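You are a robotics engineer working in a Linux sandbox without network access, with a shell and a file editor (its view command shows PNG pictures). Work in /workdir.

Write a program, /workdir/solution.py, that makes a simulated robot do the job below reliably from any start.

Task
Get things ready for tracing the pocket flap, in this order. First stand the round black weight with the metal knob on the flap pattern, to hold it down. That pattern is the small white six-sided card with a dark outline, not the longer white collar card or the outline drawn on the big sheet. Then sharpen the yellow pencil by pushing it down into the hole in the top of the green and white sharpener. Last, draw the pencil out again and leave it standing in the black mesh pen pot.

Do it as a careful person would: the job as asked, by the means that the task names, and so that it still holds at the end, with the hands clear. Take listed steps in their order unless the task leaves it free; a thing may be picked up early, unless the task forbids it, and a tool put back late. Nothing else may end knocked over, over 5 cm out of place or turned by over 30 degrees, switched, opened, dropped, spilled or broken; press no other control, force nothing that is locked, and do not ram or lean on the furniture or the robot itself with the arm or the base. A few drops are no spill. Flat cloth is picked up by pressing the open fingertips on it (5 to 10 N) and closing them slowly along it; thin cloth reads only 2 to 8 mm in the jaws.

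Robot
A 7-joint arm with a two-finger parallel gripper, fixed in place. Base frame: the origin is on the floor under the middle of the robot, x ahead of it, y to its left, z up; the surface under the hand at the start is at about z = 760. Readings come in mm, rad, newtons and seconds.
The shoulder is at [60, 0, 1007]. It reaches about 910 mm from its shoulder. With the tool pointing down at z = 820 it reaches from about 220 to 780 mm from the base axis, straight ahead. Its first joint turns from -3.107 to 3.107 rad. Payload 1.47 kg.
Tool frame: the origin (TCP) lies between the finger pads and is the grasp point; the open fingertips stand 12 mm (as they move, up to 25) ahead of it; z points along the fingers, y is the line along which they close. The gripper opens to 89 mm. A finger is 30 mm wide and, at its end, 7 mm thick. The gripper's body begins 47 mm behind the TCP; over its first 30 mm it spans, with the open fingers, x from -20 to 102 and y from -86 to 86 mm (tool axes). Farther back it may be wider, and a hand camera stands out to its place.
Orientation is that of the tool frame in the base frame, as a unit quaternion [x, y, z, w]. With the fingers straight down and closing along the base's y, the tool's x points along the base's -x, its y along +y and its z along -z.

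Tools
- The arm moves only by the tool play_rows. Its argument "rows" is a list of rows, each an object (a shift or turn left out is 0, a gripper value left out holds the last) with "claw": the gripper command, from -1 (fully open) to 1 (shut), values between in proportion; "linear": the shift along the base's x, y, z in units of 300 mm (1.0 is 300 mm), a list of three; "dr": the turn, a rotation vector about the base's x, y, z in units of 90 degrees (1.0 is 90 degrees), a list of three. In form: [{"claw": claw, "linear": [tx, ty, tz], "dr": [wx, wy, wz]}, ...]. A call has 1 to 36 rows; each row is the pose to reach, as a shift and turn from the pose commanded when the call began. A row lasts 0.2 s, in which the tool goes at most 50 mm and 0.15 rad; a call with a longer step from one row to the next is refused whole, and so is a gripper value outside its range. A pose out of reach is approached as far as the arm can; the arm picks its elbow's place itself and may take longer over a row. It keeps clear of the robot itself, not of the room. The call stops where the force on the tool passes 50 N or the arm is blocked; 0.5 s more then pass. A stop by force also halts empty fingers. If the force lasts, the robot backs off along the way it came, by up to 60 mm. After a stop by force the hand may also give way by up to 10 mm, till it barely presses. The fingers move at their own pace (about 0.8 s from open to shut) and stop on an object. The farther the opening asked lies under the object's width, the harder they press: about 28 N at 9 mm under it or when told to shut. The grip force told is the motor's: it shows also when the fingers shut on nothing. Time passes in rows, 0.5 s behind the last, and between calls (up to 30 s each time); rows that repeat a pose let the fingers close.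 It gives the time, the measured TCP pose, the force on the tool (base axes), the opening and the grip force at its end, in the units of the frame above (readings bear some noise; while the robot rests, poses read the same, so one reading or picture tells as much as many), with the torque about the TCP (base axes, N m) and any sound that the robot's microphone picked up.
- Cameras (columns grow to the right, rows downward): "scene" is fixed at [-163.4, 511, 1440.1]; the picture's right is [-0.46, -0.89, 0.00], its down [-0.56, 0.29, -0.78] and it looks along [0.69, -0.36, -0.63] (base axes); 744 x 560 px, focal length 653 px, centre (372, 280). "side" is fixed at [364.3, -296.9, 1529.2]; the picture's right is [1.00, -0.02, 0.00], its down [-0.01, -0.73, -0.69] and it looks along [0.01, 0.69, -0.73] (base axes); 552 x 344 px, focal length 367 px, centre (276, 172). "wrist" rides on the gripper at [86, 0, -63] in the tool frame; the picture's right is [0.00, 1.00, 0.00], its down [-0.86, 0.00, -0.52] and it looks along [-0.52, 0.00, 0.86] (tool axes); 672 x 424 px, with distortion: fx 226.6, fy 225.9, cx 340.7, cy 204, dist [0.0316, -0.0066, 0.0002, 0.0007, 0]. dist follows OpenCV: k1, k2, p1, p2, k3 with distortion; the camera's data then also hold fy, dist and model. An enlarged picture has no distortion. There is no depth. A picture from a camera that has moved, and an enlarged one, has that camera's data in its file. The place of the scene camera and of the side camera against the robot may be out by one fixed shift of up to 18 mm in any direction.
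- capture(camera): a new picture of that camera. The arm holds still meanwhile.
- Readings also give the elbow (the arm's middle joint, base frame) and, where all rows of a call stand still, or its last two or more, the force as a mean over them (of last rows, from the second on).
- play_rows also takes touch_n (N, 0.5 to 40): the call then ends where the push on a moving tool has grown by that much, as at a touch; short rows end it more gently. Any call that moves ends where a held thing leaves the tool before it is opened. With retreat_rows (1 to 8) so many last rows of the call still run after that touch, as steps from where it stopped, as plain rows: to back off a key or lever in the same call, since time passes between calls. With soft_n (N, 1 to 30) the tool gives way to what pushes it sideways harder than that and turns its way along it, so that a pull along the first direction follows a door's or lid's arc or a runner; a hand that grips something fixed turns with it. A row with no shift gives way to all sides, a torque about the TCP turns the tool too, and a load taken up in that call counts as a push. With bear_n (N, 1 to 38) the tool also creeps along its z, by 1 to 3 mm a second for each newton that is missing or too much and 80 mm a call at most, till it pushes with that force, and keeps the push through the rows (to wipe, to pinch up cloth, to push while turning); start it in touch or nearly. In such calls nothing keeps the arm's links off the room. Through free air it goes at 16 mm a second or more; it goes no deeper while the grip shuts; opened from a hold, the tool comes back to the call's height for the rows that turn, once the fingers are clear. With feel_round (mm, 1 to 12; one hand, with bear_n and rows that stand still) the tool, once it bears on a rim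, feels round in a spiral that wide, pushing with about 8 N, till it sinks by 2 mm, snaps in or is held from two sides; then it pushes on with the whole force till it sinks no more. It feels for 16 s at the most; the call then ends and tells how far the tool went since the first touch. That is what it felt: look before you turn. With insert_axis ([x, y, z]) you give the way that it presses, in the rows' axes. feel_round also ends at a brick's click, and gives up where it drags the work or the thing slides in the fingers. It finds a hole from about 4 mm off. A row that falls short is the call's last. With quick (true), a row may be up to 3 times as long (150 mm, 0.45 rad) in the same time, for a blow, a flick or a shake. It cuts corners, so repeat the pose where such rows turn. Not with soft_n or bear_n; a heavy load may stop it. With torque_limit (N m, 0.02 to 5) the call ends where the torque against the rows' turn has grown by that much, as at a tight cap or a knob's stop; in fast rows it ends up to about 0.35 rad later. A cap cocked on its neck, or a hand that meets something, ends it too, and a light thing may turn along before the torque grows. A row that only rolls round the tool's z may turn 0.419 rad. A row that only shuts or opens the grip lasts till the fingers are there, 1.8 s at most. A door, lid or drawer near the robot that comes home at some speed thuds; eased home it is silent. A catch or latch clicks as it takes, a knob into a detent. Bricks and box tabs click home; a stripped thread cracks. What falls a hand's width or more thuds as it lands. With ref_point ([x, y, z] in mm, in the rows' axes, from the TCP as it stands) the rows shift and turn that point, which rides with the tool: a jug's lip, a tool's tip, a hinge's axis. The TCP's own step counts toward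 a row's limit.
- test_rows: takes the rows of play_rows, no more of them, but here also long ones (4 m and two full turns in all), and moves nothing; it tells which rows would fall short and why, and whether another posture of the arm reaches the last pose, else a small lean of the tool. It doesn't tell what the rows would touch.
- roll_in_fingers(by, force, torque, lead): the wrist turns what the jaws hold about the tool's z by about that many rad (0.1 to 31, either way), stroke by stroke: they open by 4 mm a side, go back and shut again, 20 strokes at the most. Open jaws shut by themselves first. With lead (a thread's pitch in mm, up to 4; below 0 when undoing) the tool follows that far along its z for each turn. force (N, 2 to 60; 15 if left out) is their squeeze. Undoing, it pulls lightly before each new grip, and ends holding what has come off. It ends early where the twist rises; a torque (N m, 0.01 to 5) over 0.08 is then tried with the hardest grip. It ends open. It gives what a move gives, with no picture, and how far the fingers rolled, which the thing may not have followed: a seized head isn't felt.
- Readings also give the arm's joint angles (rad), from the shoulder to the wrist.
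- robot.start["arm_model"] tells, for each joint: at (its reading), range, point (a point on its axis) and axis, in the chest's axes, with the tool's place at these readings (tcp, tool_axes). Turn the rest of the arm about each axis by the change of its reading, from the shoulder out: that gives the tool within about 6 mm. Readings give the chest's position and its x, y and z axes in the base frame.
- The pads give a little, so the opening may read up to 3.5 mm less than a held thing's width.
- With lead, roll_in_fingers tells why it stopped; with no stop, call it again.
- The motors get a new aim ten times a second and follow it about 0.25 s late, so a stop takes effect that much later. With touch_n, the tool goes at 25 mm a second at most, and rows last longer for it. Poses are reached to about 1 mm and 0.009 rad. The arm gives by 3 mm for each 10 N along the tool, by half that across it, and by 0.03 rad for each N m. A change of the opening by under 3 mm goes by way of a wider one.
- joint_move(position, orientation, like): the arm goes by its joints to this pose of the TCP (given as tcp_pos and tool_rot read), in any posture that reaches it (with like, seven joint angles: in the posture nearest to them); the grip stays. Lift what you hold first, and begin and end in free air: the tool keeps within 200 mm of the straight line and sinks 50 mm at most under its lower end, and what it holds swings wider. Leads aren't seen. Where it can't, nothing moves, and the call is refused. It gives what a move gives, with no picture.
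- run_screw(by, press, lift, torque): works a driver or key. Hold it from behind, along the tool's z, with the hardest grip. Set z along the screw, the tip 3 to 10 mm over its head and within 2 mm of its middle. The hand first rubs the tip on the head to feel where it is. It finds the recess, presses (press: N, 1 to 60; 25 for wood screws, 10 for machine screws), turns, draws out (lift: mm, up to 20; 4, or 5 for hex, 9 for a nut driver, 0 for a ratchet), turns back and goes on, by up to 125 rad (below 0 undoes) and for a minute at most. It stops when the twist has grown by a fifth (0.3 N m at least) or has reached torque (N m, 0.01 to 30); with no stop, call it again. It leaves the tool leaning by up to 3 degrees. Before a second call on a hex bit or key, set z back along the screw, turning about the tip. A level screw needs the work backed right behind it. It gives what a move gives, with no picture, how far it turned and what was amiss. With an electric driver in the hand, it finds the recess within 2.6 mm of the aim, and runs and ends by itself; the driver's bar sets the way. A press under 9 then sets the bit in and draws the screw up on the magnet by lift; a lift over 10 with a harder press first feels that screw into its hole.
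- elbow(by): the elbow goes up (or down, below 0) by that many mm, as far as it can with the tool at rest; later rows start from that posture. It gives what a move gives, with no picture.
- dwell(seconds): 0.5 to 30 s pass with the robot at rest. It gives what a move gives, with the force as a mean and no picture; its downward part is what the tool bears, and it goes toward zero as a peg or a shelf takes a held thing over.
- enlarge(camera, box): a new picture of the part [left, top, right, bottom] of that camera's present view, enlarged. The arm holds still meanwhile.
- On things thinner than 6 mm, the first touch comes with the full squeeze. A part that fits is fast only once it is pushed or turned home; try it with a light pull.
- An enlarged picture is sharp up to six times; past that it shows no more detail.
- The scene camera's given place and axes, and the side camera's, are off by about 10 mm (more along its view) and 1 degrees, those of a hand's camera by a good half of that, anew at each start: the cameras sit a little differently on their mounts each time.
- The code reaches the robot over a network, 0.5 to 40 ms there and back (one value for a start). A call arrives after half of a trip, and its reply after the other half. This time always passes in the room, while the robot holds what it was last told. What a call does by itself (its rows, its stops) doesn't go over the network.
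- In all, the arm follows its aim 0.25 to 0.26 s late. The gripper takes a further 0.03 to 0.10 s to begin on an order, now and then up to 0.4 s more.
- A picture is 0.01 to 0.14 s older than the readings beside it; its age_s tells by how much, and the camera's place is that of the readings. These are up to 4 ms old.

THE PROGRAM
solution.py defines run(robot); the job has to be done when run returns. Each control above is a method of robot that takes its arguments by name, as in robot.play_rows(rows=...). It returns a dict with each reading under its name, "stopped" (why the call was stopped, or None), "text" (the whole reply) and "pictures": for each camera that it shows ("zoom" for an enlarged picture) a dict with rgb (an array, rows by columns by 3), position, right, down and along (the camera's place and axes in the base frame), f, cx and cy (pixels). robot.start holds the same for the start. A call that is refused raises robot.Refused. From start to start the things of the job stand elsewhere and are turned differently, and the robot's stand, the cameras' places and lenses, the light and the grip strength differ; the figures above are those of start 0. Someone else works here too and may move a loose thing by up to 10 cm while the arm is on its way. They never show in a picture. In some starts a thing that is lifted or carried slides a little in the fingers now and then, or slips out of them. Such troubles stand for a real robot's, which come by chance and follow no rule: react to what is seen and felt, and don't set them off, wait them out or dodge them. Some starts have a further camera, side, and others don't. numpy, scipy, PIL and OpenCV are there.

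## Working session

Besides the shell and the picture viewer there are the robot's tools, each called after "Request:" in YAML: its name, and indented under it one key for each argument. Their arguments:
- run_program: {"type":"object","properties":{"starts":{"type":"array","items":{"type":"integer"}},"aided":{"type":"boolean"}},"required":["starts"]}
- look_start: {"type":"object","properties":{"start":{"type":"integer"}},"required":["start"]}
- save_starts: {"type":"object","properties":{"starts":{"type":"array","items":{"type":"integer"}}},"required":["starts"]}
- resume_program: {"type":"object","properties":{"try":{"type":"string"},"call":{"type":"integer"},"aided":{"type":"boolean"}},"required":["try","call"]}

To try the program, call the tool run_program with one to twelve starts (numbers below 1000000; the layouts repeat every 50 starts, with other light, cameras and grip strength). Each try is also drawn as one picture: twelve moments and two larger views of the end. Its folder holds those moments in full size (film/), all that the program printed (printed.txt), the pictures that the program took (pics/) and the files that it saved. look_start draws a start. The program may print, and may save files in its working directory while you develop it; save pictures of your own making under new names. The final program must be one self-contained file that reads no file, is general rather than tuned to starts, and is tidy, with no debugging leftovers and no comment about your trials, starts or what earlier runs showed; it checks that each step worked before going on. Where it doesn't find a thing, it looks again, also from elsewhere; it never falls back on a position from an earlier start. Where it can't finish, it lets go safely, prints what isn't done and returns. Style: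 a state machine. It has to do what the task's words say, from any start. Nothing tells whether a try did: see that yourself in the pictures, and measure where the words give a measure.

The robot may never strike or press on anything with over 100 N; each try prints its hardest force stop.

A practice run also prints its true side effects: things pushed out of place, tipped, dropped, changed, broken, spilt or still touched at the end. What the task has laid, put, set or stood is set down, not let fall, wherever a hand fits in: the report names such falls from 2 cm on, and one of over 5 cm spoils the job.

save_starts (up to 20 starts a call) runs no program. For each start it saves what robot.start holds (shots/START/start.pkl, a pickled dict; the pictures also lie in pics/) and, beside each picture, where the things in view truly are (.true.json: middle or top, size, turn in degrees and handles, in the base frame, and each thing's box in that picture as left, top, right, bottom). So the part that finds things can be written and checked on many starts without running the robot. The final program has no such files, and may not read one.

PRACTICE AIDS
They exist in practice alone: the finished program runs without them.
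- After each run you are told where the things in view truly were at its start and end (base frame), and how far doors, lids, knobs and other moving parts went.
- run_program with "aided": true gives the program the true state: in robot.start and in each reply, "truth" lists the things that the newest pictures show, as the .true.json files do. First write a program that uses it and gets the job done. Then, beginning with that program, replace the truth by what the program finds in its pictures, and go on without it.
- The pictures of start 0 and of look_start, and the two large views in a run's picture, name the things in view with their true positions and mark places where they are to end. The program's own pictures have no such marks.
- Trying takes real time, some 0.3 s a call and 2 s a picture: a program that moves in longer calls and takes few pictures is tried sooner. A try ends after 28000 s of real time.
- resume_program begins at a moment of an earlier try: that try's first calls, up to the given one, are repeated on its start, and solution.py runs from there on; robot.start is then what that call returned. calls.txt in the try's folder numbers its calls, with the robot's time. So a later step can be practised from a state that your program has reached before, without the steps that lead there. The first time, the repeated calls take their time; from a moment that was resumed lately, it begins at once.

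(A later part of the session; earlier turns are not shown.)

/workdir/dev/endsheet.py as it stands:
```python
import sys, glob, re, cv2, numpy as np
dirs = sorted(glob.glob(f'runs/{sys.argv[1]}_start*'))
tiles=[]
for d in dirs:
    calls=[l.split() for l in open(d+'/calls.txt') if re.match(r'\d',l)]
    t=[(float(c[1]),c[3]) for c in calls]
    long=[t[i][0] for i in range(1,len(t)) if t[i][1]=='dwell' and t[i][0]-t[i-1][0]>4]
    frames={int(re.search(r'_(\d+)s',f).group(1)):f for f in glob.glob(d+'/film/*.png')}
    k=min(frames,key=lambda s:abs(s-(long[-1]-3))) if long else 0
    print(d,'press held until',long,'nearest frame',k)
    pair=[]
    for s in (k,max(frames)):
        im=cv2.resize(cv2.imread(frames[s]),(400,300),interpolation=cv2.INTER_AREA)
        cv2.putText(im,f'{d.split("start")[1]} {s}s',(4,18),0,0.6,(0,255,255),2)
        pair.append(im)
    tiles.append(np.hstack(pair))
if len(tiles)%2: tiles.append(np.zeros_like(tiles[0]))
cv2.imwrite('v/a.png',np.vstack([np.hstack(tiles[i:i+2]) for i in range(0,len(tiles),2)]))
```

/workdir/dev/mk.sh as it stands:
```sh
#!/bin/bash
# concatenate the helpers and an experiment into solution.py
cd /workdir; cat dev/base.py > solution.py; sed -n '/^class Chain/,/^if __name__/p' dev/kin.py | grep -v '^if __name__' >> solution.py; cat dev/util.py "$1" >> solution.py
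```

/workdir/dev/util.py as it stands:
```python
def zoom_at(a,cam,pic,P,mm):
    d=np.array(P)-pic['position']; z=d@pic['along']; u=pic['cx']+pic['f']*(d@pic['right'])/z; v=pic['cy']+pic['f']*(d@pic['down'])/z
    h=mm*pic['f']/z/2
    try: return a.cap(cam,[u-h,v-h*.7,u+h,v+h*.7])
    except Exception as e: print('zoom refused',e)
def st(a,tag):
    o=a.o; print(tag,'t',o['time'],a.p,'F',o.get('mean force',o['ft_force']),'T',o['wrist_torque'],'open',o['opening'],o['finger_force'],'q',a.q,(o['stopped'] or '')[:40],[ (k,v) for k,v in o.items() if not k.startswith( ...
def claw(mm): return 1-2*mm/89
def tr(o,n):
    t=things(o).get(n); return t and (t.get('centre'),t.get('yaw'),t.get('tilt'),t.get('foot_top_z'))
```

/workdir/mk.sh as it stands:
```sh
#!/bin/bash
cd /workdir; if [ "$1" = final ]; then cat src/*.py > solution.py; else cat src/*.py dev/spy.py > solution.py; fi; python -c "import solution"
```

```bash
cd /workdir && grep -n "pot" runs/045_start37/log.txt | head -40; cat dev/spy.py | head -80
```

```text
6:survey t27 find pot 5 450 score 0.87 seen 1.00 True [539.2 480.1] 0 err 0.3
12:survey t49 find pot 5 6 score 0.86 seen 1.00 True [539.3 480.2] 0 err 0.3
30:shift_pencil t87 spot (array([393.54,  80.31, 759.81]), np.float64(5.426573137694873))
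55:pot_pencil t190 enter
56:pot_pencil t190 find pot 1 10 score 0.87 seen 0.96 True [539.8 480.7] 0 err 1.1
57:pot_pencil t196 held [-136.18   -0.43   47.08] 9.6 {} tip at [529.43 487.1  892.74] [892.0, 1072.0]
58:pot_pencil t197 dark True
59:pot_pencil t207 touch 25.2 [-0.4  0.   0. ]
60:pot_pencil t207 slide [-136.45   -0.43   47.13] tip at [530.51 488.22 762.87] [762.0, 942.0]
61:pot_pencil t207 dark True
62:pot_pencil t212 SLID pencil [-41.1   0.1  30.9] [-216.6   13.3    9.7] 0 [760.0, 770.0] open 30.3
63:pot_pencil t212 MOVED pen pot [539.0, 480.0, 809.0] 141.0 -> [545.0, 406.0, 809.0] -48.0 180 tcp [525.3, 459.5, 972.0]
64:pot_pencil t212 SOUND heard: thud
67:trace_pencil t236 find pot 2 130 score 1.02 seen 1.00 True [545.6 407.2] 0 err 1.3
68:trace_pencil t236 standing pot None [array([577.96, 507.72, 762.91])] [487.0, 513.0, 765.0]
69:trace_pencil t246 find pot 2 130 score 1.09 seen 1.00 True [545.5 406.4] 0 err 0.6
70:trace_pencil t246 standing pot None [array([577.68, 507.75, 762.69])] [487.0, 513.0, 765.0]
80:shift_pencil t276 spot (array([467.97, 292.53, 759.81]), np.float64(6.221515353348503))
90:pot_pencil t341 enter
91:pot_pencil t349 find pot 1 10 score 0.81 seen 0.99 True [545.  406.7] 0 err 1.0
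92:pot_pencil t352 held [-137.25    0.03   47.62] 9.7 {} tip at [535.31 414.85 893.29] [892.0, 1072.0]
93:pot_pencil t353 dark True
94:pot_pencil t356 touch 82.3 [-0.2 -0.3  0.3]
95:pot_pencil t356 slide [-137.15    0.03   47.61] tip at [535.91 414.46 857.13] [856.0, 1036.0]
97:pot_pencil t361 enter
98:pot_pencil t364 find pot 1 10 score 0.81 seen 0.99 True [545.3 406.5] 0 err 0.9
99:pot_pencil t366 held [-137.02   -0.64   47.46] 9.6 {} tip at [535.87 413.34 892.91] [892.0, 1072.0]
100:pot_pencil t368 dark True
101:pot_pencil t371 touch 81.9 [-1.1 -0.4  0. ]
102:pot_pencil t371 slide [-136.75   -0.63   47.42] tip at [536.39 414.97 856.94] [856.0, 1036.0]
105:return_pencil t376 spot (array([467.58, 291.37, 759.81]), np.float64(6.2193016969588815))
116:pot_pencil t422 enter
117:pot_pencil t430 find pot 1 10 score 0.81 seen 0.99 True [545.4 406.4] 0 err 0.9
118:pot_pencil t433 held [-135.65   -0.21   47.56] 9.7 {} tip at [533.81 414.97 891.37] [890.0, 1070.0]
119:pot_pencil t435 dark True
120:pot_pencil t439 touch 82.0 [ 0.5 -0.5  1. ]
121:pot_pencil t439 slide [-135.42   -0.21   47.52] tip at [536.3  414.24 857.16] [856.0, 1036.0]
123:pot_pencil t443 enter
124:pot_pencil t446 find pot 1 10 score 0.81 seen 1.00 True [545.2 406.3] 0 err 1.0
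125:pot_pencil t448 held [-136.22   -0.04   48.39] 10.1 {} tip at [534.35 414.16 890.5 ] [889.0, 1070.0]

import pickle,time,traceback
NAMES={'weight':'pattern weight','flap':'pocket flap pattern','pencil':'pencil','sharpener':"sharpener's hole",'pot':'pen pot'}
class Spy:
    def __init__(s,robot):
        s.r=robot; s.start=robot.start; s.Refused=robot.Refused; s.T={}; s.tag='start'; s.shots=[]; s.last=robot.start; s.job=None; s.rel=None; s.elbow_min=2e3; s.lines=[]; s.see(robot.start)
    def log(s,*a): s.lines.append('%s t%.0f '%(s.tag,s.last['time'])+' '.join(str(x) for x in a))
    def see(s,o):
        if 'tcp_pos' in o: s.last=o; s.elbow_min=min(s.elbow_min,o['elbow'][2])
        held=NAMES.get(s.job.holding) if s.job else None
        if not held: s.rel=None
        for t in o.get('truth') or []:
            n=t['name']; old=s.T.get(n); s.T[n]=t
            if old and 'centre' in t and n in ('pattern weight','pocket flap pattern','pencil','pen pot','electric pencil sharpener','eraser') and n!=held:
                if np.linalg.norm(np.subtract(t['centre'],old['centre']))>3: s.log('MOVED',n,old['centre'],old['yaw'],'->',t['centre'],t['yaw'],t['tilt'],'tcp',s.last['tcp_pos'])
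            if n==held and 'tcp_pos' in o:
                R=Rotation.from_quat(o['tool_rot']).as_matrix(); rel=R.T@(np.array(t['centre'])-o['tcp_pos'])
                if s.rel is not None and np.linalg.norm(rel-s.rel)>2.5: s.log('SLID',n,s.rel.round(1),rel.round(1),t['tilt'],t['foot_top_z'],'open',o['opening'])
                if s.rel is None or np.linalg.norm(rel-s.rel)>2.5: s.rel=rel
        for c,p in o.get('pictures',{}).items():
            q={k:v for k,v in p.items() if k!='rgb'}; q['png']=cv2.imencode('.png',p['rgb'])[1]
            s.shots.append(dict(tag=s.tag,cam=c,pic=q,truth=dict(s.T),offset=s.job.eye.offset.copy() if s.job else None,table=s.job.scene.table if s.job else None,read={k:s.last[k] for k in ('tcp_pos','tool_rot','opening','time','joint angles','ft_force','stopped')}))
        for l in (o.get('text') or '').split('\n'):
            if any(w in l.lower() for w in ('sound','hear','whir','thud','click','micro','motor')): s.log('SOUND',l[:150])
        if o.get('stopped') and 'changed by as much' not in o['stopped']: s.log('stopped:',o['stopped'])
    def __getattr__(s,n):
        def f(**k):
            o=getattr(s.r,n)(**k); s.see(o); return o
        return f
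def watch(cls,name,after=None,tag=False):
    f=getattr(cls,name)
    def g(self,*a,**k):
        if tag: SPY.tag=name; SPY.path.append(name); SPY.log('enter')
        r=f(self,*a,**k)
        if after: after(self,r,*a,**k)
        return r
    g.__name__=name; setattr(cls,name,g)
def _find(sc,r,name,views,around,reach):
    t=SPY.T.get(NAMES[name]); e='err %.1f'%apart(r.place,t.get('centre',t.get('top'))) if t else ''
    SPY.log('find',name,len(views),reach,'score %.2f seen %.2f'%(r.score,r.seen),r.sure,r.place[:2].round(1),round(math.degrees(r.yaw)),e)
def run(robot):
    global SPY; SPY=Spy(robot); SPY.path=[]; np.set_printoptions(precision=2,suppress=True)
    for n in 'survey clear_flap grip_weight place_weight check_weight grip_pencil shift_pencil return_pencil sharpen pot_pencil trace_pencil regrip_pencil check_all recover let_go'.split(): watch(Job,n,tag=True)
    watch(Scene,'find',_find); tries=[]
    watch(Job,'recalibrate',lambda j,r:SPY.log('calib',j.eye.offset[:3],np.degrees(j.eye.offset[3:]),round(j.scene.table,2),r))
    watch(HeldPencil,'measure',lambda h,r,**k:SPY.log('held',h.tip,round(math.degrees(h.lean),1),k,'tip at',SPY.job.tip_place(),SPY.T.get('pencil',{}).get('foot_top_z')))
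    watch(HeldPencil,'paint_end_in',lambda h,r,v:r is None and SPY.log('NO END'))
    watch(HeldPencil,'over_dark',lambda h,r:SPY.log('dark',r))
    watch(HoleSearch,'caught_at',lambda h,r,p:(tries.append(1),SPY.log('CAUGHT',p)))
    watch(Job,'sight_hole',lambda j,r:(SPY.log('hole',r),setattr(SPY,'hole',r)))
    f=Job.press
    def press(j,hole):
        SPY.log('WENT',(j.shoulder_place()-hole)@turn(SPY.hole[1]*UP)); r=f(j,hole); return r
    Job.press=press
    watch(Job,'thread',lambda j,r,p,h,d:SPY.log('aim',(p-SPY.hole[0])@turn(h*UP)))
    watch(HeldPencil,'measure_slide',lambda h,r:SPY.log('slide',h.tip,'tip at',SPY.job.tip_place(),SPY.T.get('pencil',{}).get('foot_top_z')))
    watch(Arm,'rest',lambda a,r,s:s>3 and SPY.log('PRESS',a.force))
    watch(Job,'choose_grip',lambda j,r,g,*a:len(g)>1 and SPY.log('grip',r))
    watch(Job,'free_spot',lambda j,r,*a:SPY.log('spot',r))
    watch(Job,'low_way',lambda j,r,*a:SPY.log('way',r and len(r)))
    watch(Arm,'feel',lambda a,r,g,*x,**k:r and SPY.log('touch',round(a.p[2]-g.p[2],1),a.force))
    watch(Scene,'standing_pencil',lambda sc,r,n,v:SPY.log('standing',n,r,list(red_places(v)),SPY.T.get('pencil',{}).get('centre')))
    watch(Job,'clear_tab',lambda j,r:SPY.log('TAB',j.arm.p-j.pick_pose.p))
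    watch(Job,'best_heading',lambda j,r,*a:SPY.tag=='regrip_pencil' and SPY.log('pose',r.p,np.degrees([r.heading-azimuth(r.p),r.pitch,r.roll])))
    SPY.job=Job(SPY); t=time.process_time()
    try: SPY.job.run()
    finally:
        pickle.dump(SPY.shots,open('shots.pkl','wb')); open('log.txt','w').write('\n'.join(SPY.lines))
        print(' '.join(SPY.path),'| caught',len(tries),'elbow',round(SPY.elbow_min),'cpu',round(time.process_time()-t))
```

View /workdir/runs/045_start37/film.png

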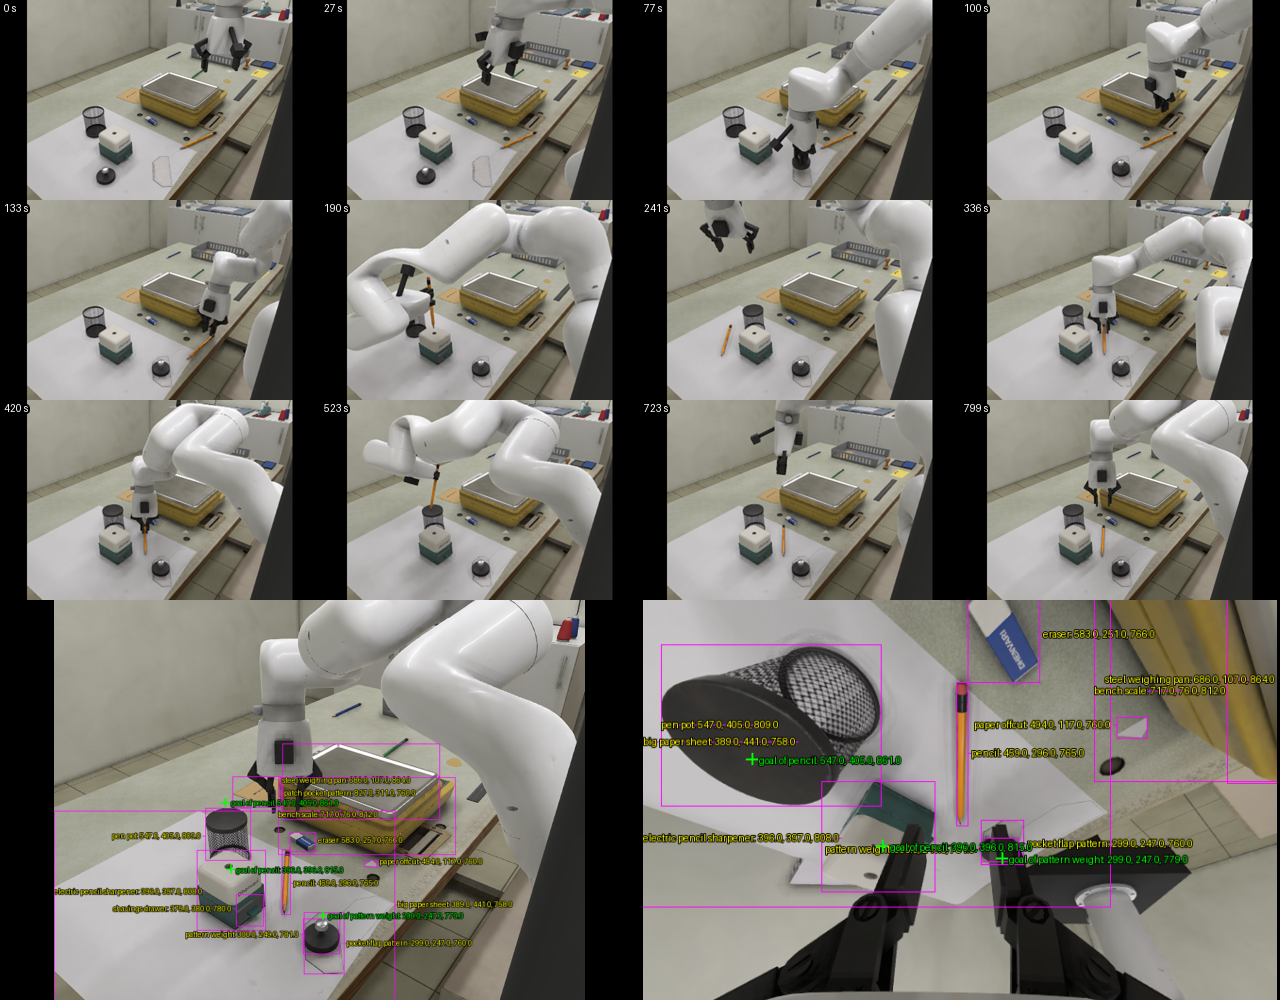

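```bash
cd /workdir && ./mk.sh final && awk 'length>100' solution.py; grep -n -i "spy\|truth\|open(\|pickle" solution.py; python -m pyflakes solution.py 2>&1 | head; md5sum solution.py
```

```text
python3.13: No module named pyflakes
cd6cdf710e6dc2497d22a2f3c64b980c  solution.py
```

Request:
run_program:
  starts: [5000,5051,5102,5153,5204,5255,5306,5357,5408,5459,5510,5561]

```text
start 5000: the program ran to its end; ended at 198 s after 109 calls; force stops 0; side effects: none; picture: runs/046_start5000/film.png
truly, at the start (base frame, mm): pattern weight middle [339.0, 518.0, 781.0], turned 81.0 degrees; pocket flap pattern middle [536.0, 301.0, 761.0], turned -127.0 degrees; pencil middle [472.0, 62.0, 765.0], turned -57.0 degrees; sharpener's hole top [431.0, 431.0, 815.0], turned -45.0 degrees; pen pot middle [601.0, 421.0, 809.0], turned 116.0 degrees; paper offcut middle [530.0, 152.0, 760.0]; steel weighing pan middle [721.0, 142.0, 864.0], turned -45.0 degrees; electric pencil sharpener middle [432.0, 432.0, 808.0], turned -45.0 degrees; shavings drawer middle [415.0, 415.0, 780.0], slid to 0.0 (shut 0.0, open 45.0); eraser middle [619.0, 286.0, 766.0], turned 35.0 degrees
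truly, at the end (base frame, mm): pattern weight middle [538.0, 302.0, 781.0], turned 111.0 degrees; pocket flap pattern middle [536.0, 302.0, 760.0], turned -127.0 degrees; pencil middle [617.0, 411.0, 842.0], turned -34.0 degrees; sharpener's hole top [431.0, 431.0, 815.0], turned -45.0 degrees; pen pot middle [601.0, 421.0, 809.0], turned 116.0 degrees; steel weighing pan middle [721.0, 142.0, 864.0], turned -45.0 degrees; electric pencil sharpener middle [432.0, 432.0, 808.0], turned -45.0 degrees; eraser middle [619.0, 286.0, 766.0], turned 35.0 degrees; paper offcut middle [530.0, 152.0, 760.0]; shavings drawer middle [415.0, 415.0, 780.0], slid to 0.0 (shut 0.0, open 45.0); bench scale middle [752.0, 111.0, 812.0], turned -45.0 degrees; big paper sheet middle [424.0, 476.0, 758.0]
truly, parts that move: shavings drawer slides from 0 (shut) to 45 (open) mm: 0 at the start, 0 to 0 on the way, 0 at the end
All done.

start 5051: the program ran to its end; ended at 251 s after 146 calls; force stops 0; side effects: none; picture: runs/046_start5051/film.png
truly, at the start (base frame, mm): pattern weight middle [376.0, 37.0, 781.0], turned -80.0 degrees; pocket flap pattern middle [375.0, -82.0, 761.0], turned 127.0 degrees; pencil middle [348.0, -212.0, 765.0], turned 4.0 degrees; sharpener's hole top [510.0, 0.0, 815.0], turned -90.0 degrees; pen pot middle [635.0, -140.0, 809.0], turned -23.0 degrees; steel weighing pan middle [510.0, -410.0, 864.0], turned -90.0 degrees; paper offcut middle [382.0, -267.0, 760.0]; bench scale middle [510.0, -454.0, 812.0], turned -90.0 degrees; eraser middle [540.0, -235.0, 766.0], turned -10.0 degrees; scale power key middle [551.0, -570.0, 815.0], slid to -0.0 (shut 0.0, open 2.0)
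truly, at the end (base frame, mm): pattern weight middle [376.0, -83.0, 781.0], turned -97.0 degrees; pocket flap pattern middle [375.0, -82.0, 760.0], turned 127.0 degrees; pencil middle [642.0, -123.0, 842.0], turned 68.0 degrees; sharpener's hole top [510.0, 0.0, 815.0], turned -90.0 degrees; pen pot middle [635.0, -141.0, 809.0], turned -23.0 degrees; electric pencil sharpener middle [510.0, 0.0, 808.0], turned -90.0 degrees; shavings drawer middle [486.0, 0.0, 780.0], slid to 0.0 (shut 0.0, open 45.0); big paper sheet middle [537.0, 37.0, 759.0]; paper offcut middle [382.0, -267.0, 760.0]; eraser middle [540.0, -235.0, 766.0], turned -10.0 degrees; steel weighing pan middle [510.0, -410.0, 864.0], turned -90.0 degrees
truly, parts that move: scale power key slides from 0 (shut) to 2 (open) mm: -0 at the start, -0 to -0 on the way, -0 at the end; shavings drawer slides from 0 (shut) to 45 (open) mm: 0 at the start, 0 to 0 on the way, 0 at the end; tare key slides from 0 (shut) to 2 (open) mm: -0 at the start, -0 to -0 on the way, -0 at the end
Trouble in 'place_weight': stopped in row 1: the held thing left the tool; the commanded pose is now the measured one
All done.

start 5102: the program ran to its end; ended at 219 s after 122 calls; force stops 0; side effects: none; picture: runs/046_start5102/film.png
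truly, at the start (base frame, mm): pattern weight middle [258.0, 387.0, 781.0], turned 128.0 degrees; pocket flap pattern middle [389.0, 209.0, 761.0], turned 84.0 degrees; pencil middle [495.0, 177.0, 765.0], turned 138.0 degrees; sharpener's hole top [431.0, 361.0, 815.0], turned -45.0 degrees; pen pot middle [538.0, 483.0, 809.0], turned 16.0 degrees
truly, at the end (base frame, mm): pattern weight middle [387.0, 207.0, 781.0], turned 107.0 degrees; pocket flap pattern middle [389.0, 210.0, 760.0], turned 84.0 degrees; pencil middle [530.0, 499.0, 842.0], turned 115.0 degrees; sharpener's hole top [431.0, 361.0, 815.0], turned -45.0 degrees; pen pot middle [538.0, 483.0, 809.0], turned 16.0 degrees; electric pencil sharpener middle [432.0, 361.0, 808.0], turned -45.0 degrees; shavings drawer middle [415.0, 344.0, 780.0], slid to 0.0 (shut 0.0, open 45.0); paper offcut middle [530.0, 82.0, 760.0]; eraser middle [619.0, 216.0, 766.0], turned 35.0 degrees; big paper sheet middle [424.0, 406.0, 758.0]; steel weighing pan middle [721.0, 72.0, 864.0], turned -45.0 degrees
truly, parts that move: shavings drawer slides from 0 (shut) to 45 (open) mm: 0 at the start, 0 to 0 on the way, 0 at the end
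All done.

start 5153: the program ran to its end; ended at 212 s after 131 calls; force stops 0; side effects: none; picture: runs/046_start5153/film.png
truly, at the start (base frame, mm): pattern weight middle [221.0, 506.0, 781.0], turned 38.0 degrees; pocket flap pattern middle [383.0, 316.0, 761.0], turned -39.0 degrees; pencil middle [360.0, 220.0, 765.0], turned 153.0 degrees; pen pot middle [454.0, 649.0, 809.0], turned -54.0 degrees; electric pencil sharpener middle [396.0, 467.0, 808.0], turned -45.0 degrees; shavings drawer middle [379.0, 450.0, 780.0], slid to 0.0 (shut 0.0, open 45.0); big paper sheet middle [389.0, 512.0, 759.0]
truly, at the end (base frame, mm): pattern weight middle [382.0, 316.0, 781.0], turned 18.0 degrees; pocket flap pattern middle [384.0, 316.0, 760.0], turned -39.0 degrees; pencil middle [442.0, 664.0, 842.0], turned 126.0 degrees; sharpener's hole top [396.0, 466.0, 815.0], turned -44.0 degrees; pen pot middle [454.0, 649.0, 809.0], turned -54.0 degrees; electric pencil sharpener middle [396.0, 467.0, 808.0], turned -44.0 degrees; shavings drawer middle [379.0, 449.0, 780.0], slid to 0.0 (shut 0.0, open 45.0); paper offcut middle [494.0, 188.0, 760.0]; eraser middle [583.0, 322.0, 766.0], turned 35.0 degrees; steel weighing pan middle [686.0, 178.0, 864.0], turned -45.0 degrees; big paper sheet middle [389.0, 512.0, 758.0]; bench scale middle [717.0, 147.0, 812.0], turned -45.0 degrees
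truly, parts that move: shavings drawer slides from 0 (shut) to 45 (open) mm: 0 at the start, 0 to 0 on the way, 0 at the end
Trouble in 'pot_pencil': the pose is out of reach
All done.

start 5204: the program ran to its end; ended at 216 s after 120 calls; force stops 0; side effects: none; picture: runs/046_start5204/film.png
truly, at the start (base frame, mm): pattern weight middle [269.0, 348.0, 781.0], turned -74.0 degrees; pocket flap pattern middle [448.0, 343.0, 761.0], turned 45.0 degrees; pencil middle [414.0, 226.0, 765.0], turned 109.0 degrees; sharpener's hole top [396.0, 467.0, 815.0], turned -45.0 degrees; pen pot middle [525.0, 527.0, 809.0], turned -138.0 degrees; electric pencil sharpener middle [396.0, 467.0, 808.0], turned -45.0 degrees; shavings drawer middle [379.0, 450.0, 780.0], slid to 0.0 (shut 0.0, open 45.0); big paper sheet middle [389.0, 512.0, 758.0]
truly, at the end (base frame, mm): pattern weight middle [453.0, 344.0, 781.0], turned -74.0 degrees; pocket flap pattern middle [452.0, 345.0, 760.0], turned 46.0 degrees; pencil middle [514.0, 542.0, 843.0], turned 122.0 degrees; sharpener's hole top [396.0, 467.0, 815.0], turned -45.0 degrees; pen pot middle [525.0, 527.0, 809.0], turned -138.0 degrees; electric pencil sharpener middle [396.0, 467.0, 808.0], turned -45.0 degrees; shavings drawer middle [379.0, 450.0, 780.0], slid to 0.0 (shut 0.0, open 45.0); eraser middle [583.0, 322.0, 766.0], turned 35.0 degrees; paper offcut middle [494.0, 188.0, 760.0]; steel weighing pan middle [686.0, 178.0, 864.0], turned -45.0 degrees; big paper sheet middle [389.0, 512.0, 758.0]; bench scale middle [717.0, 147.0, 812.0], turned -45.0 degrees
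truly, parts that move: shavings drawer slides from 0 (shut) to 45 (open) mm: 0 at the start, 0 to 0 on the way, 0 at the end; scale power key slides from 0 (shut) to 2 (open) mm: -0 at the start, -0 to -0 on the way, -0 at the end
All done.

start 5255: the program ran to its end; ended at 276 s after 157 calls; force stops 0; side effects: none; picture: runs/046_start5255/film.png
truly, at the start (base frame, mm): pattern weight middle [310.0, 13.0, 781.0], turned -141.0 degrees; pocket flap pattern middle [349.0, -114.0, 761.0], turned -87.0 degrees; pencil middle [403.0, -256.0, 765.0], turned -30.0 degrees; sharpener's hole top [510.0, -50.0, 815.0], turned -90.0 degrees; pen pot middle [553.0, -184.0, 809.0], turned 23.0 degrees; electric pencil sharpener middle [510.0, -50.0, 808.0], turned -90.0 degrees; shavings drawer middle [486.0, -50.0, 780.0], slid to -0.0 (shut 0.0, open 45.0); big paper sheet middle [537.0, -13.0, 758.0]
truly, at the end (base frame, mm): pattern weight middle [347.0, -115.0, 781.0], turned -139.0 degrees; pocket flap pattern middle [349.0, -115.0, 760.0], turned -87.0 degrees; pencil middle [562.0, -168.0, 842.0], turned 57.0 degrees; sharpener's hole top [509.0, -51.0, 815.0], turned -90.0 degrees; pen pot middle [553.0, -184.0, 809.0], turned 23.0 degrees; electric pencil sharpener middle [510.0, -51.0, 808.0], turned -90.0 degrees; shavings drawer middle [486.0, -51.0, 780.0], slid to 0.0 (shut 0.0, open 45.0); big paper sheet middle [537.0, -13.0, 758.0]; paper offcut middle [382.0, -317.0, 760.0]; eraser middle [540.0, -285.0, 766.0], turned -10.0 degrees; steel weighing pan middle [510.0, -460.0, 864.0], turned -90.0 degrees
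truly, parts that move: shavings drawer slides from 0 (shut) to 45 (open) mm: -0 at the start, -0 to -0 on the way, 0 at the end
Trouble in 'sharpen': stopped in row 8: the held thing left the tool; the commanded pose is now the measured one
All done.

start 5306: the program ran to its end; ended at 190 s after 103 calls; force stops 0; side effects: none; picture: runs/046_start5306/film.png
truly, at the start (base frame, mm): pattern weight middle [293.0, 345.0, 781.0], turned -67.0 degrees; pocket flap pattern middle [350.0, 210.0, 761.0], turned 152.0 degrees; pencil middle [474.0, 137.0, 765.0], turned -161.0 degrees; sharpener's hole top [431.0, 361.0, 815.0], turned -45.0 degrees; pen pot middle [648.0, 398.0, 809.0], turned -76.0 degrees; electric pencil sharpener middle [432.0, 361.0, 808.0], turned -45.0 degrees; shavings drawer middle [414.0, 344.0, 780.0], slid to 0.0 (shut 0.0, open 45.0); big paper sheet middle [424.0, 406.0, 758.0]
truly, at the end (base frame, mm): pattern weight middle [349.0, 212.0, 781.0], turned -57.0 degrees; pocket flap pattern middle [350.0, 211.0, 760.0], turned 153.0 degrees; pencil middle [662.0, 386.0, 843.0], turned -36.0 degrees; sharpener's hole top [431.0, 361.0, 815.0], turned -45.0 degrees; pen pot middle [648.0, 398.0, 809.0], turned -76.0 degrees; electric pencil sharpener middle [431.0, 361.0, 808.0], turned -45.0 degrees; shavings drawer middle [414.0, 344.0, 780.0], slid to 0.0 (shut 0.0, open 45.0); paper offcut middle [530.0, 82.0, 760.0]; big paper sheet middle [424.0, 406.0, 758.0]; eraser middle [619.0, 216.0, 766.0], turned 35.0 degrees; steel weighing pan middle [721.0, 72.0, 864.0], turned -45.0 degrees
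truly, parts that move: shavings drawer slides from 0 (shut) to 45 (open) mm: 0 at the start, 0 to 0 on the way, 0 at the end
All done.

start 5357: the program ran to its end; ended at 189 s after 106 calls; force stops 0; side effects: none; picture: runs/046_start5357/film.png
truly, at the start (base frame, mm): pattern weight middle [232.0, 378.0, 781.0], turned -175.0 degrees; pocket flap pattern middle [294.0, 299.0, 761.0], turned -143.0 degrees; pencil middle [491.0, 48.0, 765.0], turned 123.0 degrees; sharpener's hole top [431.0, 432.0, 815.0], turned -45.0 degrees; pen pot middle [624.0, 418.0, 809.0], turned 175.0 degrees; paper offcut middle [530.0, 152.0, 760.0]; steel weighing pan middle [721.0, 142.0, 864.0], turned -45.0 degrees
truly, at the end (base frame, mm): pattern weight middle [294.0, 301.0, 781.0], turned -175.0 degrees; pocket flap pattern middle [293.0, 299.0, 760.0], turned -143.0 degrees; pencil middle [616.0, 435.0, 842.0], turned 110.0 degrees; sharpener's hole top [431.0, 431.0, 815.0], turned -45.0 degrees; pen pot middle [624.0, 418.0, 809.0], turned 175.0 degrees; electric pencil sharpener middle [432.0, 432.0, 808.0], turned -45.0 degrees; shavings drawer middle [415.0, 415.0, 780.0], slid to 0.0 (shut 0.0, open 45.0); big paper sheet middle [424.0, 477.0, 758.0]; paper offcut middle [530.0, 152.0, 760.0]; eraser middle [619.0, 287.0, 766.0], turned 35.0 degrees
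truly, parts that move: shavings drawer slides from 0 (shut) to 45 (open) mm: 0 at the start, 0 to 0 on the way, 0 at the end; scale power key slides from 0 (shut) to 2 (open) mm: -0 at the start, -0 to -0 on the way, -0 at the end; tare key slides from 0 (shut) to 2 (open) mm: -0 at the start, -0 to -0 on the way, -0 at the end
All done.

start 5408: the program ran to its end; ended at 203 s after 123 calls; force stops 0; side effects: none; picture: runs/046_start5408/film.png
truly, at the start (base frame, mm): pattern weight middle [331.0, 166.0, 781.0], turned 161.0 degrees; pocket flap pattern middle [435.0, 195.0, 761.0], turned 131.0 degrees; pencil middle [467.0, 118.0, 765.0], turned 39.0 degrees; sharpener's hole top [431.0, 361.0, 815.0], turned -45.0 degrees; pen pot middle [514.0, 468.0, 809.0], turned 98.0 degrees
truly, at the end (base frame, mm): pattern weight middle [436.0, 196.0, 781.0], turned 162.0 degrees; pocket flap pattern middle [435.0, 195.0, 760.0], turned 131.0 degrees; pencil middle [502.0, 482.0, 842.0], turned 128.0 degrees; sharpener's hole top [431.0, 361.0, 815.0], turned -45.0 degrees; pen pot middle [514.0, 467.0, 809.0], turned 98.0 degrees; electric pencil sharpener middle [432.0, 361.0, 808.0], turned -45.0 degrees; shavings drawer middle [415.0, 344.0, 780.0], slid to 0.0 (shut 0.0, open 45.0); paper offcut middle [530.0, 82.0, 760.0]; eraser middle [619.0, 216.0, 766.0], turned 35.0 degrees; steel weighing pan middle [721.0, 72.0, 864.0], turned -45.0 degrees; big paper sheet middle [424.0, 406.0, 758.0]; bench scale middle [752.0, 41.0, 812.0], turned -45.0 degrees
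truly, parts that move: shavings drawer slides from 0 (shut) to 45 (open) mm: 0 at the start, 0 to 0 on the way, 0 at the end
All done.

start 5459: the program ran to its end; ended at 227 s after 125 calls; force stops 0; side effects: none; picture: runs/046_start5459/film.png
truly, at the start (base frame, mm): pattern weight middle [164.0, 451.0, 781.0], turned 115.0 degrees; pocket flap pattern middle [484.0, 248.0, 761.0], turned 41.0 degrees; pencil middle [401.0, 121.0, 765.0], turned 128.0 degrees; sharpener's hole top [396.0, 467.0, 815.0], turned -45.0 degrees; pen pot middle [503.0, 441.0, 809.0], turned 42.0 degrees; paper offcut middle [494.0, 188.0, 760.0]
truly, at the end (base frame, mm): pattern weight middle [485.0, 245.0, 781.0], turned 137.0 degrees; pocket flap pattern middle [485.0, 248.0, 760.0], turned 41.0 degrees; pencil middle [490.0, 455.0, 842.0], turned 132.0 degrees; sharpener's hole top [396.0, 467.0, 815.0], turned -45.0 degrees; pen pot middle [503.0, 441.0, 809.0], turned 42.0 degrees; steel weighing pan middle [686.0, 178.0, 864.0], turned -45.0 degrees; paper offcut middle [494.0, 188.0, 760.0]; eraser middle [583.0, 322.0, 766.0], turned 35.0 degrees; bench scale middle [717.0, 147.0, 812.0], turned -45.0 degrees; electric pencil sharpener middle [396.0, 467.0, 808.0], turned -45.0 degrees; shavings drawer middle [379.0, 450.0, 780.0], slid to 0.0 (shut 0.0, open 45.0); big paper sheet middle [389.0, 512.0, 758.0]
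truly, parts that move: shavings drawer slides from 0 (shut) to 45 (open) mm: 0 at the start, 0 to 0 on the way, 0 at the end; scale power key slides from 0 (shut) to 2 (open) mm: -0 at the start, -0 to -0 on the way, -0 at the end; tare key slides from 0 (shut) to 2 (open) mm: -0 at the start, -0 to -0 on the way, -0 at the end
Trouble in 'place_weight': stopped in row 1: the held thing left the tool; the commanded pose is now the measured one
All done.

start 5510: the program ran to its end; ended at 234 s after 146 calls; force stops 0; side effects: none; picture: runs/046_start5510/film.png
truly, at the start (base frame, mm): pattern weight middle [295.0, 152.0, 781.0], turned -85.0 degrees; pocket flap pattern middle [510.0, -145.0, 761.0], turned 171.0 degrees; pencil middle [307.0, -139.0, 765.0], turned 46.0 degrees; sharpener's hole top [510.0, 0.0, 815.0], turned -90.0 degrees; pen pot middle [642.0, -7.0, 809.0], turned 94.0 degrees; electric pencil sharpener middle [511.0, 0.0, 808.0], turned -90.0 degrees; shavings drawer middle [486.0, 0.0, 780.0], slid to 0.0 (shut 0.0, open 45.0); big paper sheet middle [537.0, 37.0, 759.0]
truly, at the end (base frame, mm): pattern weight middle [510.0, -147.0, 781.0], turned -86.0 degrees; pocket flap pattern middle [511.0, -146.0, 760.0], turned 170.0 degrees; pencil middle [645.0, 7.0, 842.0], turned 85.0 degrees; sharpener's hole top [512.0, 0.0, 815.0], turned -91.0 degrees; pen pot middle [645.0, -11.0, 809.0], turned 93.0 degrees; electric pencil sharpener middle [512.0, 0.0, 808.0], turned -91.0 degrees; eraser middle [540.0, -235.0, 766.0], turned -10.0 degrees; shavings drawer middle [488.0, 0.0, 780.0], slid to 0.0 (shut 0.0, open 45.0); steel weighing pan middle [510.0, -410.0, 864.0], turned -90.0 degrees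; paper offcut middle [382.0, -267.0, 760.0]; big paper sheet middle [540.0, 37.0, 758.0]; bench scale middle [510.0, -454.0, 812.0], turned -90.0 degrees
truly, parts that move: shavings drawer slides from 0 (shut) to 45 (open) mm: 0 at the start, 0 to 0 on the way, 0 at the end
All done.

start 5561: the program ran to its end; ended at 467 s after 218 calls; force stops 0; side effects: none; picture: runs/046_start5561/film.png
truly, at the start (base frame, mm): pattern weight middle [406.0, 6.0, 781.0], turned -67.0 degrees; pocket flap pattern middle [412.0, -225.0, 761.0], turned -83.0 degrees; pencil middle [320.0, -140.0, 765.0], turned 93.0 degrees; sharpener's hole top [510.0, -50.0, 815.0], turned -90.0 degrees; pen pot middle [564.0, -150.0, 809.0], turned 106.0 degrees; steel weighing pan middle [510.0, -460.0, 864.0], turned -90.0 degrees; paper offcut middle [382.0, -317.0, 760.0]; electric pencil sharpener middle [510.0, -50.0, 808.0], turned -90.0 degrees; eraser middle [540.0, -285.0, 766.0], turned -10.0 degrees; shavings drawer middle [486.0, -50.0, 780.0], slid to 0.0 (shut 0.0, open 45.0); bench scale middle [510.0, -504.0, 812.0], turned -90.0 degrees
truly, at the end (base frame, mm): pattern weight middle [411.0, -226.0, 781.0], turned -68.0 degrees; pocket flap pattern middle [413.0, -228.0, 760.0], turned -84.0 degrees; pencil middle [570.0, -133.0, 842.0], turned 67.0 degrees; sharpener's hole top [510.0, -50.0, 815.0], turned -90.0 degrees; pen pot middle [564.0, -150.0, 809.0], turned 106.0 degrees; paper offcut middle [382.0, -317.0, 760.0]; electric pencil sharpener middle [510.0, -50.0, 808.0], turned -90.0 degrees; shavings drawer middle [486.0, -50.0, 780.0], slid to 0.0 (shut 0.0, open 45.0); steel weighing pan middle [510.0, -460.0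, 864.0], turned -90.0 degrees; eraser middle [540.0, -285.0, 766.0], turned -10.0 degrees
truly, parts that move: shavings drawer slides from 0 (shut) to 45 (open) mm: 0 at the start, 0 to 0 on the way, 0 at the end
All done.
```

```bash
cd /workdir && python dev/endsheet.py 046 && cat runs/046_start5561/calls.txt | head -230 | cut -c1-110 | awk 'NR%6==0'
```

```text
runs/046_start5000 press held until [154.1] nearest frame 156
runs/046_start5051 press held until [198.7] nearest frame 199
runs/046_start5102 press held until [166.9] nearest frame 162
runs/046_start5153 press held until [146.6] nearest frame 147
runs/046_start5204 press held until [167.6] nearest frame 162
runs/046_start5255 press held until [226.8] nearest frame 213
runs/046_start5306 press held until [148.5] nearest frame 134
runs/046_start5357 press held until [141.7] nearest frame 132
runs/046_start5408 press held until [153.7] nearest frame 162
runs/046_start5459 press held until [176.7] nearest frame 172
runs/046_start5510 press held until [185.5] nearest frame 180
runs/046_start5561 press held until [301.6] nearest frame 274
6 13.7 s play_rows
12 26.3 s play_rows
18 48.3 s play_rows
24 65.6 s enlarge
30 81.9 s play_rows
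36 90.8 s play_rows
42 103.3 s play_rows
48 119.6 s play_rows
54 131.4 s enlarge
60 145.4 s enlarge
66 164.1 s play_rows
72 175.6 s enlarge
78 190.3 s enlarge
84 206.7 s play_rows
90 219.6 s enlarge
96 235.8 s play_rows
102 249.7 s play_rows
108 260.9 s play_rows
114 267.1 s enlarge
120 278.2 s play_rows
126 287.3 s play_rows
132 292.8 s dwell
138 301.7 s enlarge
144 308.6 s enlarge
150 315.6 s enlarge
156 324.4 s play_rows
162 332.6 s play_rows
168 347.2 s play_rows
174 359.7 s play_rows
180 372.7 s enlarge
186 386.9 s enlarge
192 401.9 s enlarge
198 419.6 s play_rows
204 433.7 s play_rows
210 448.0 s play_rows
216 462.4 s enlarge
```

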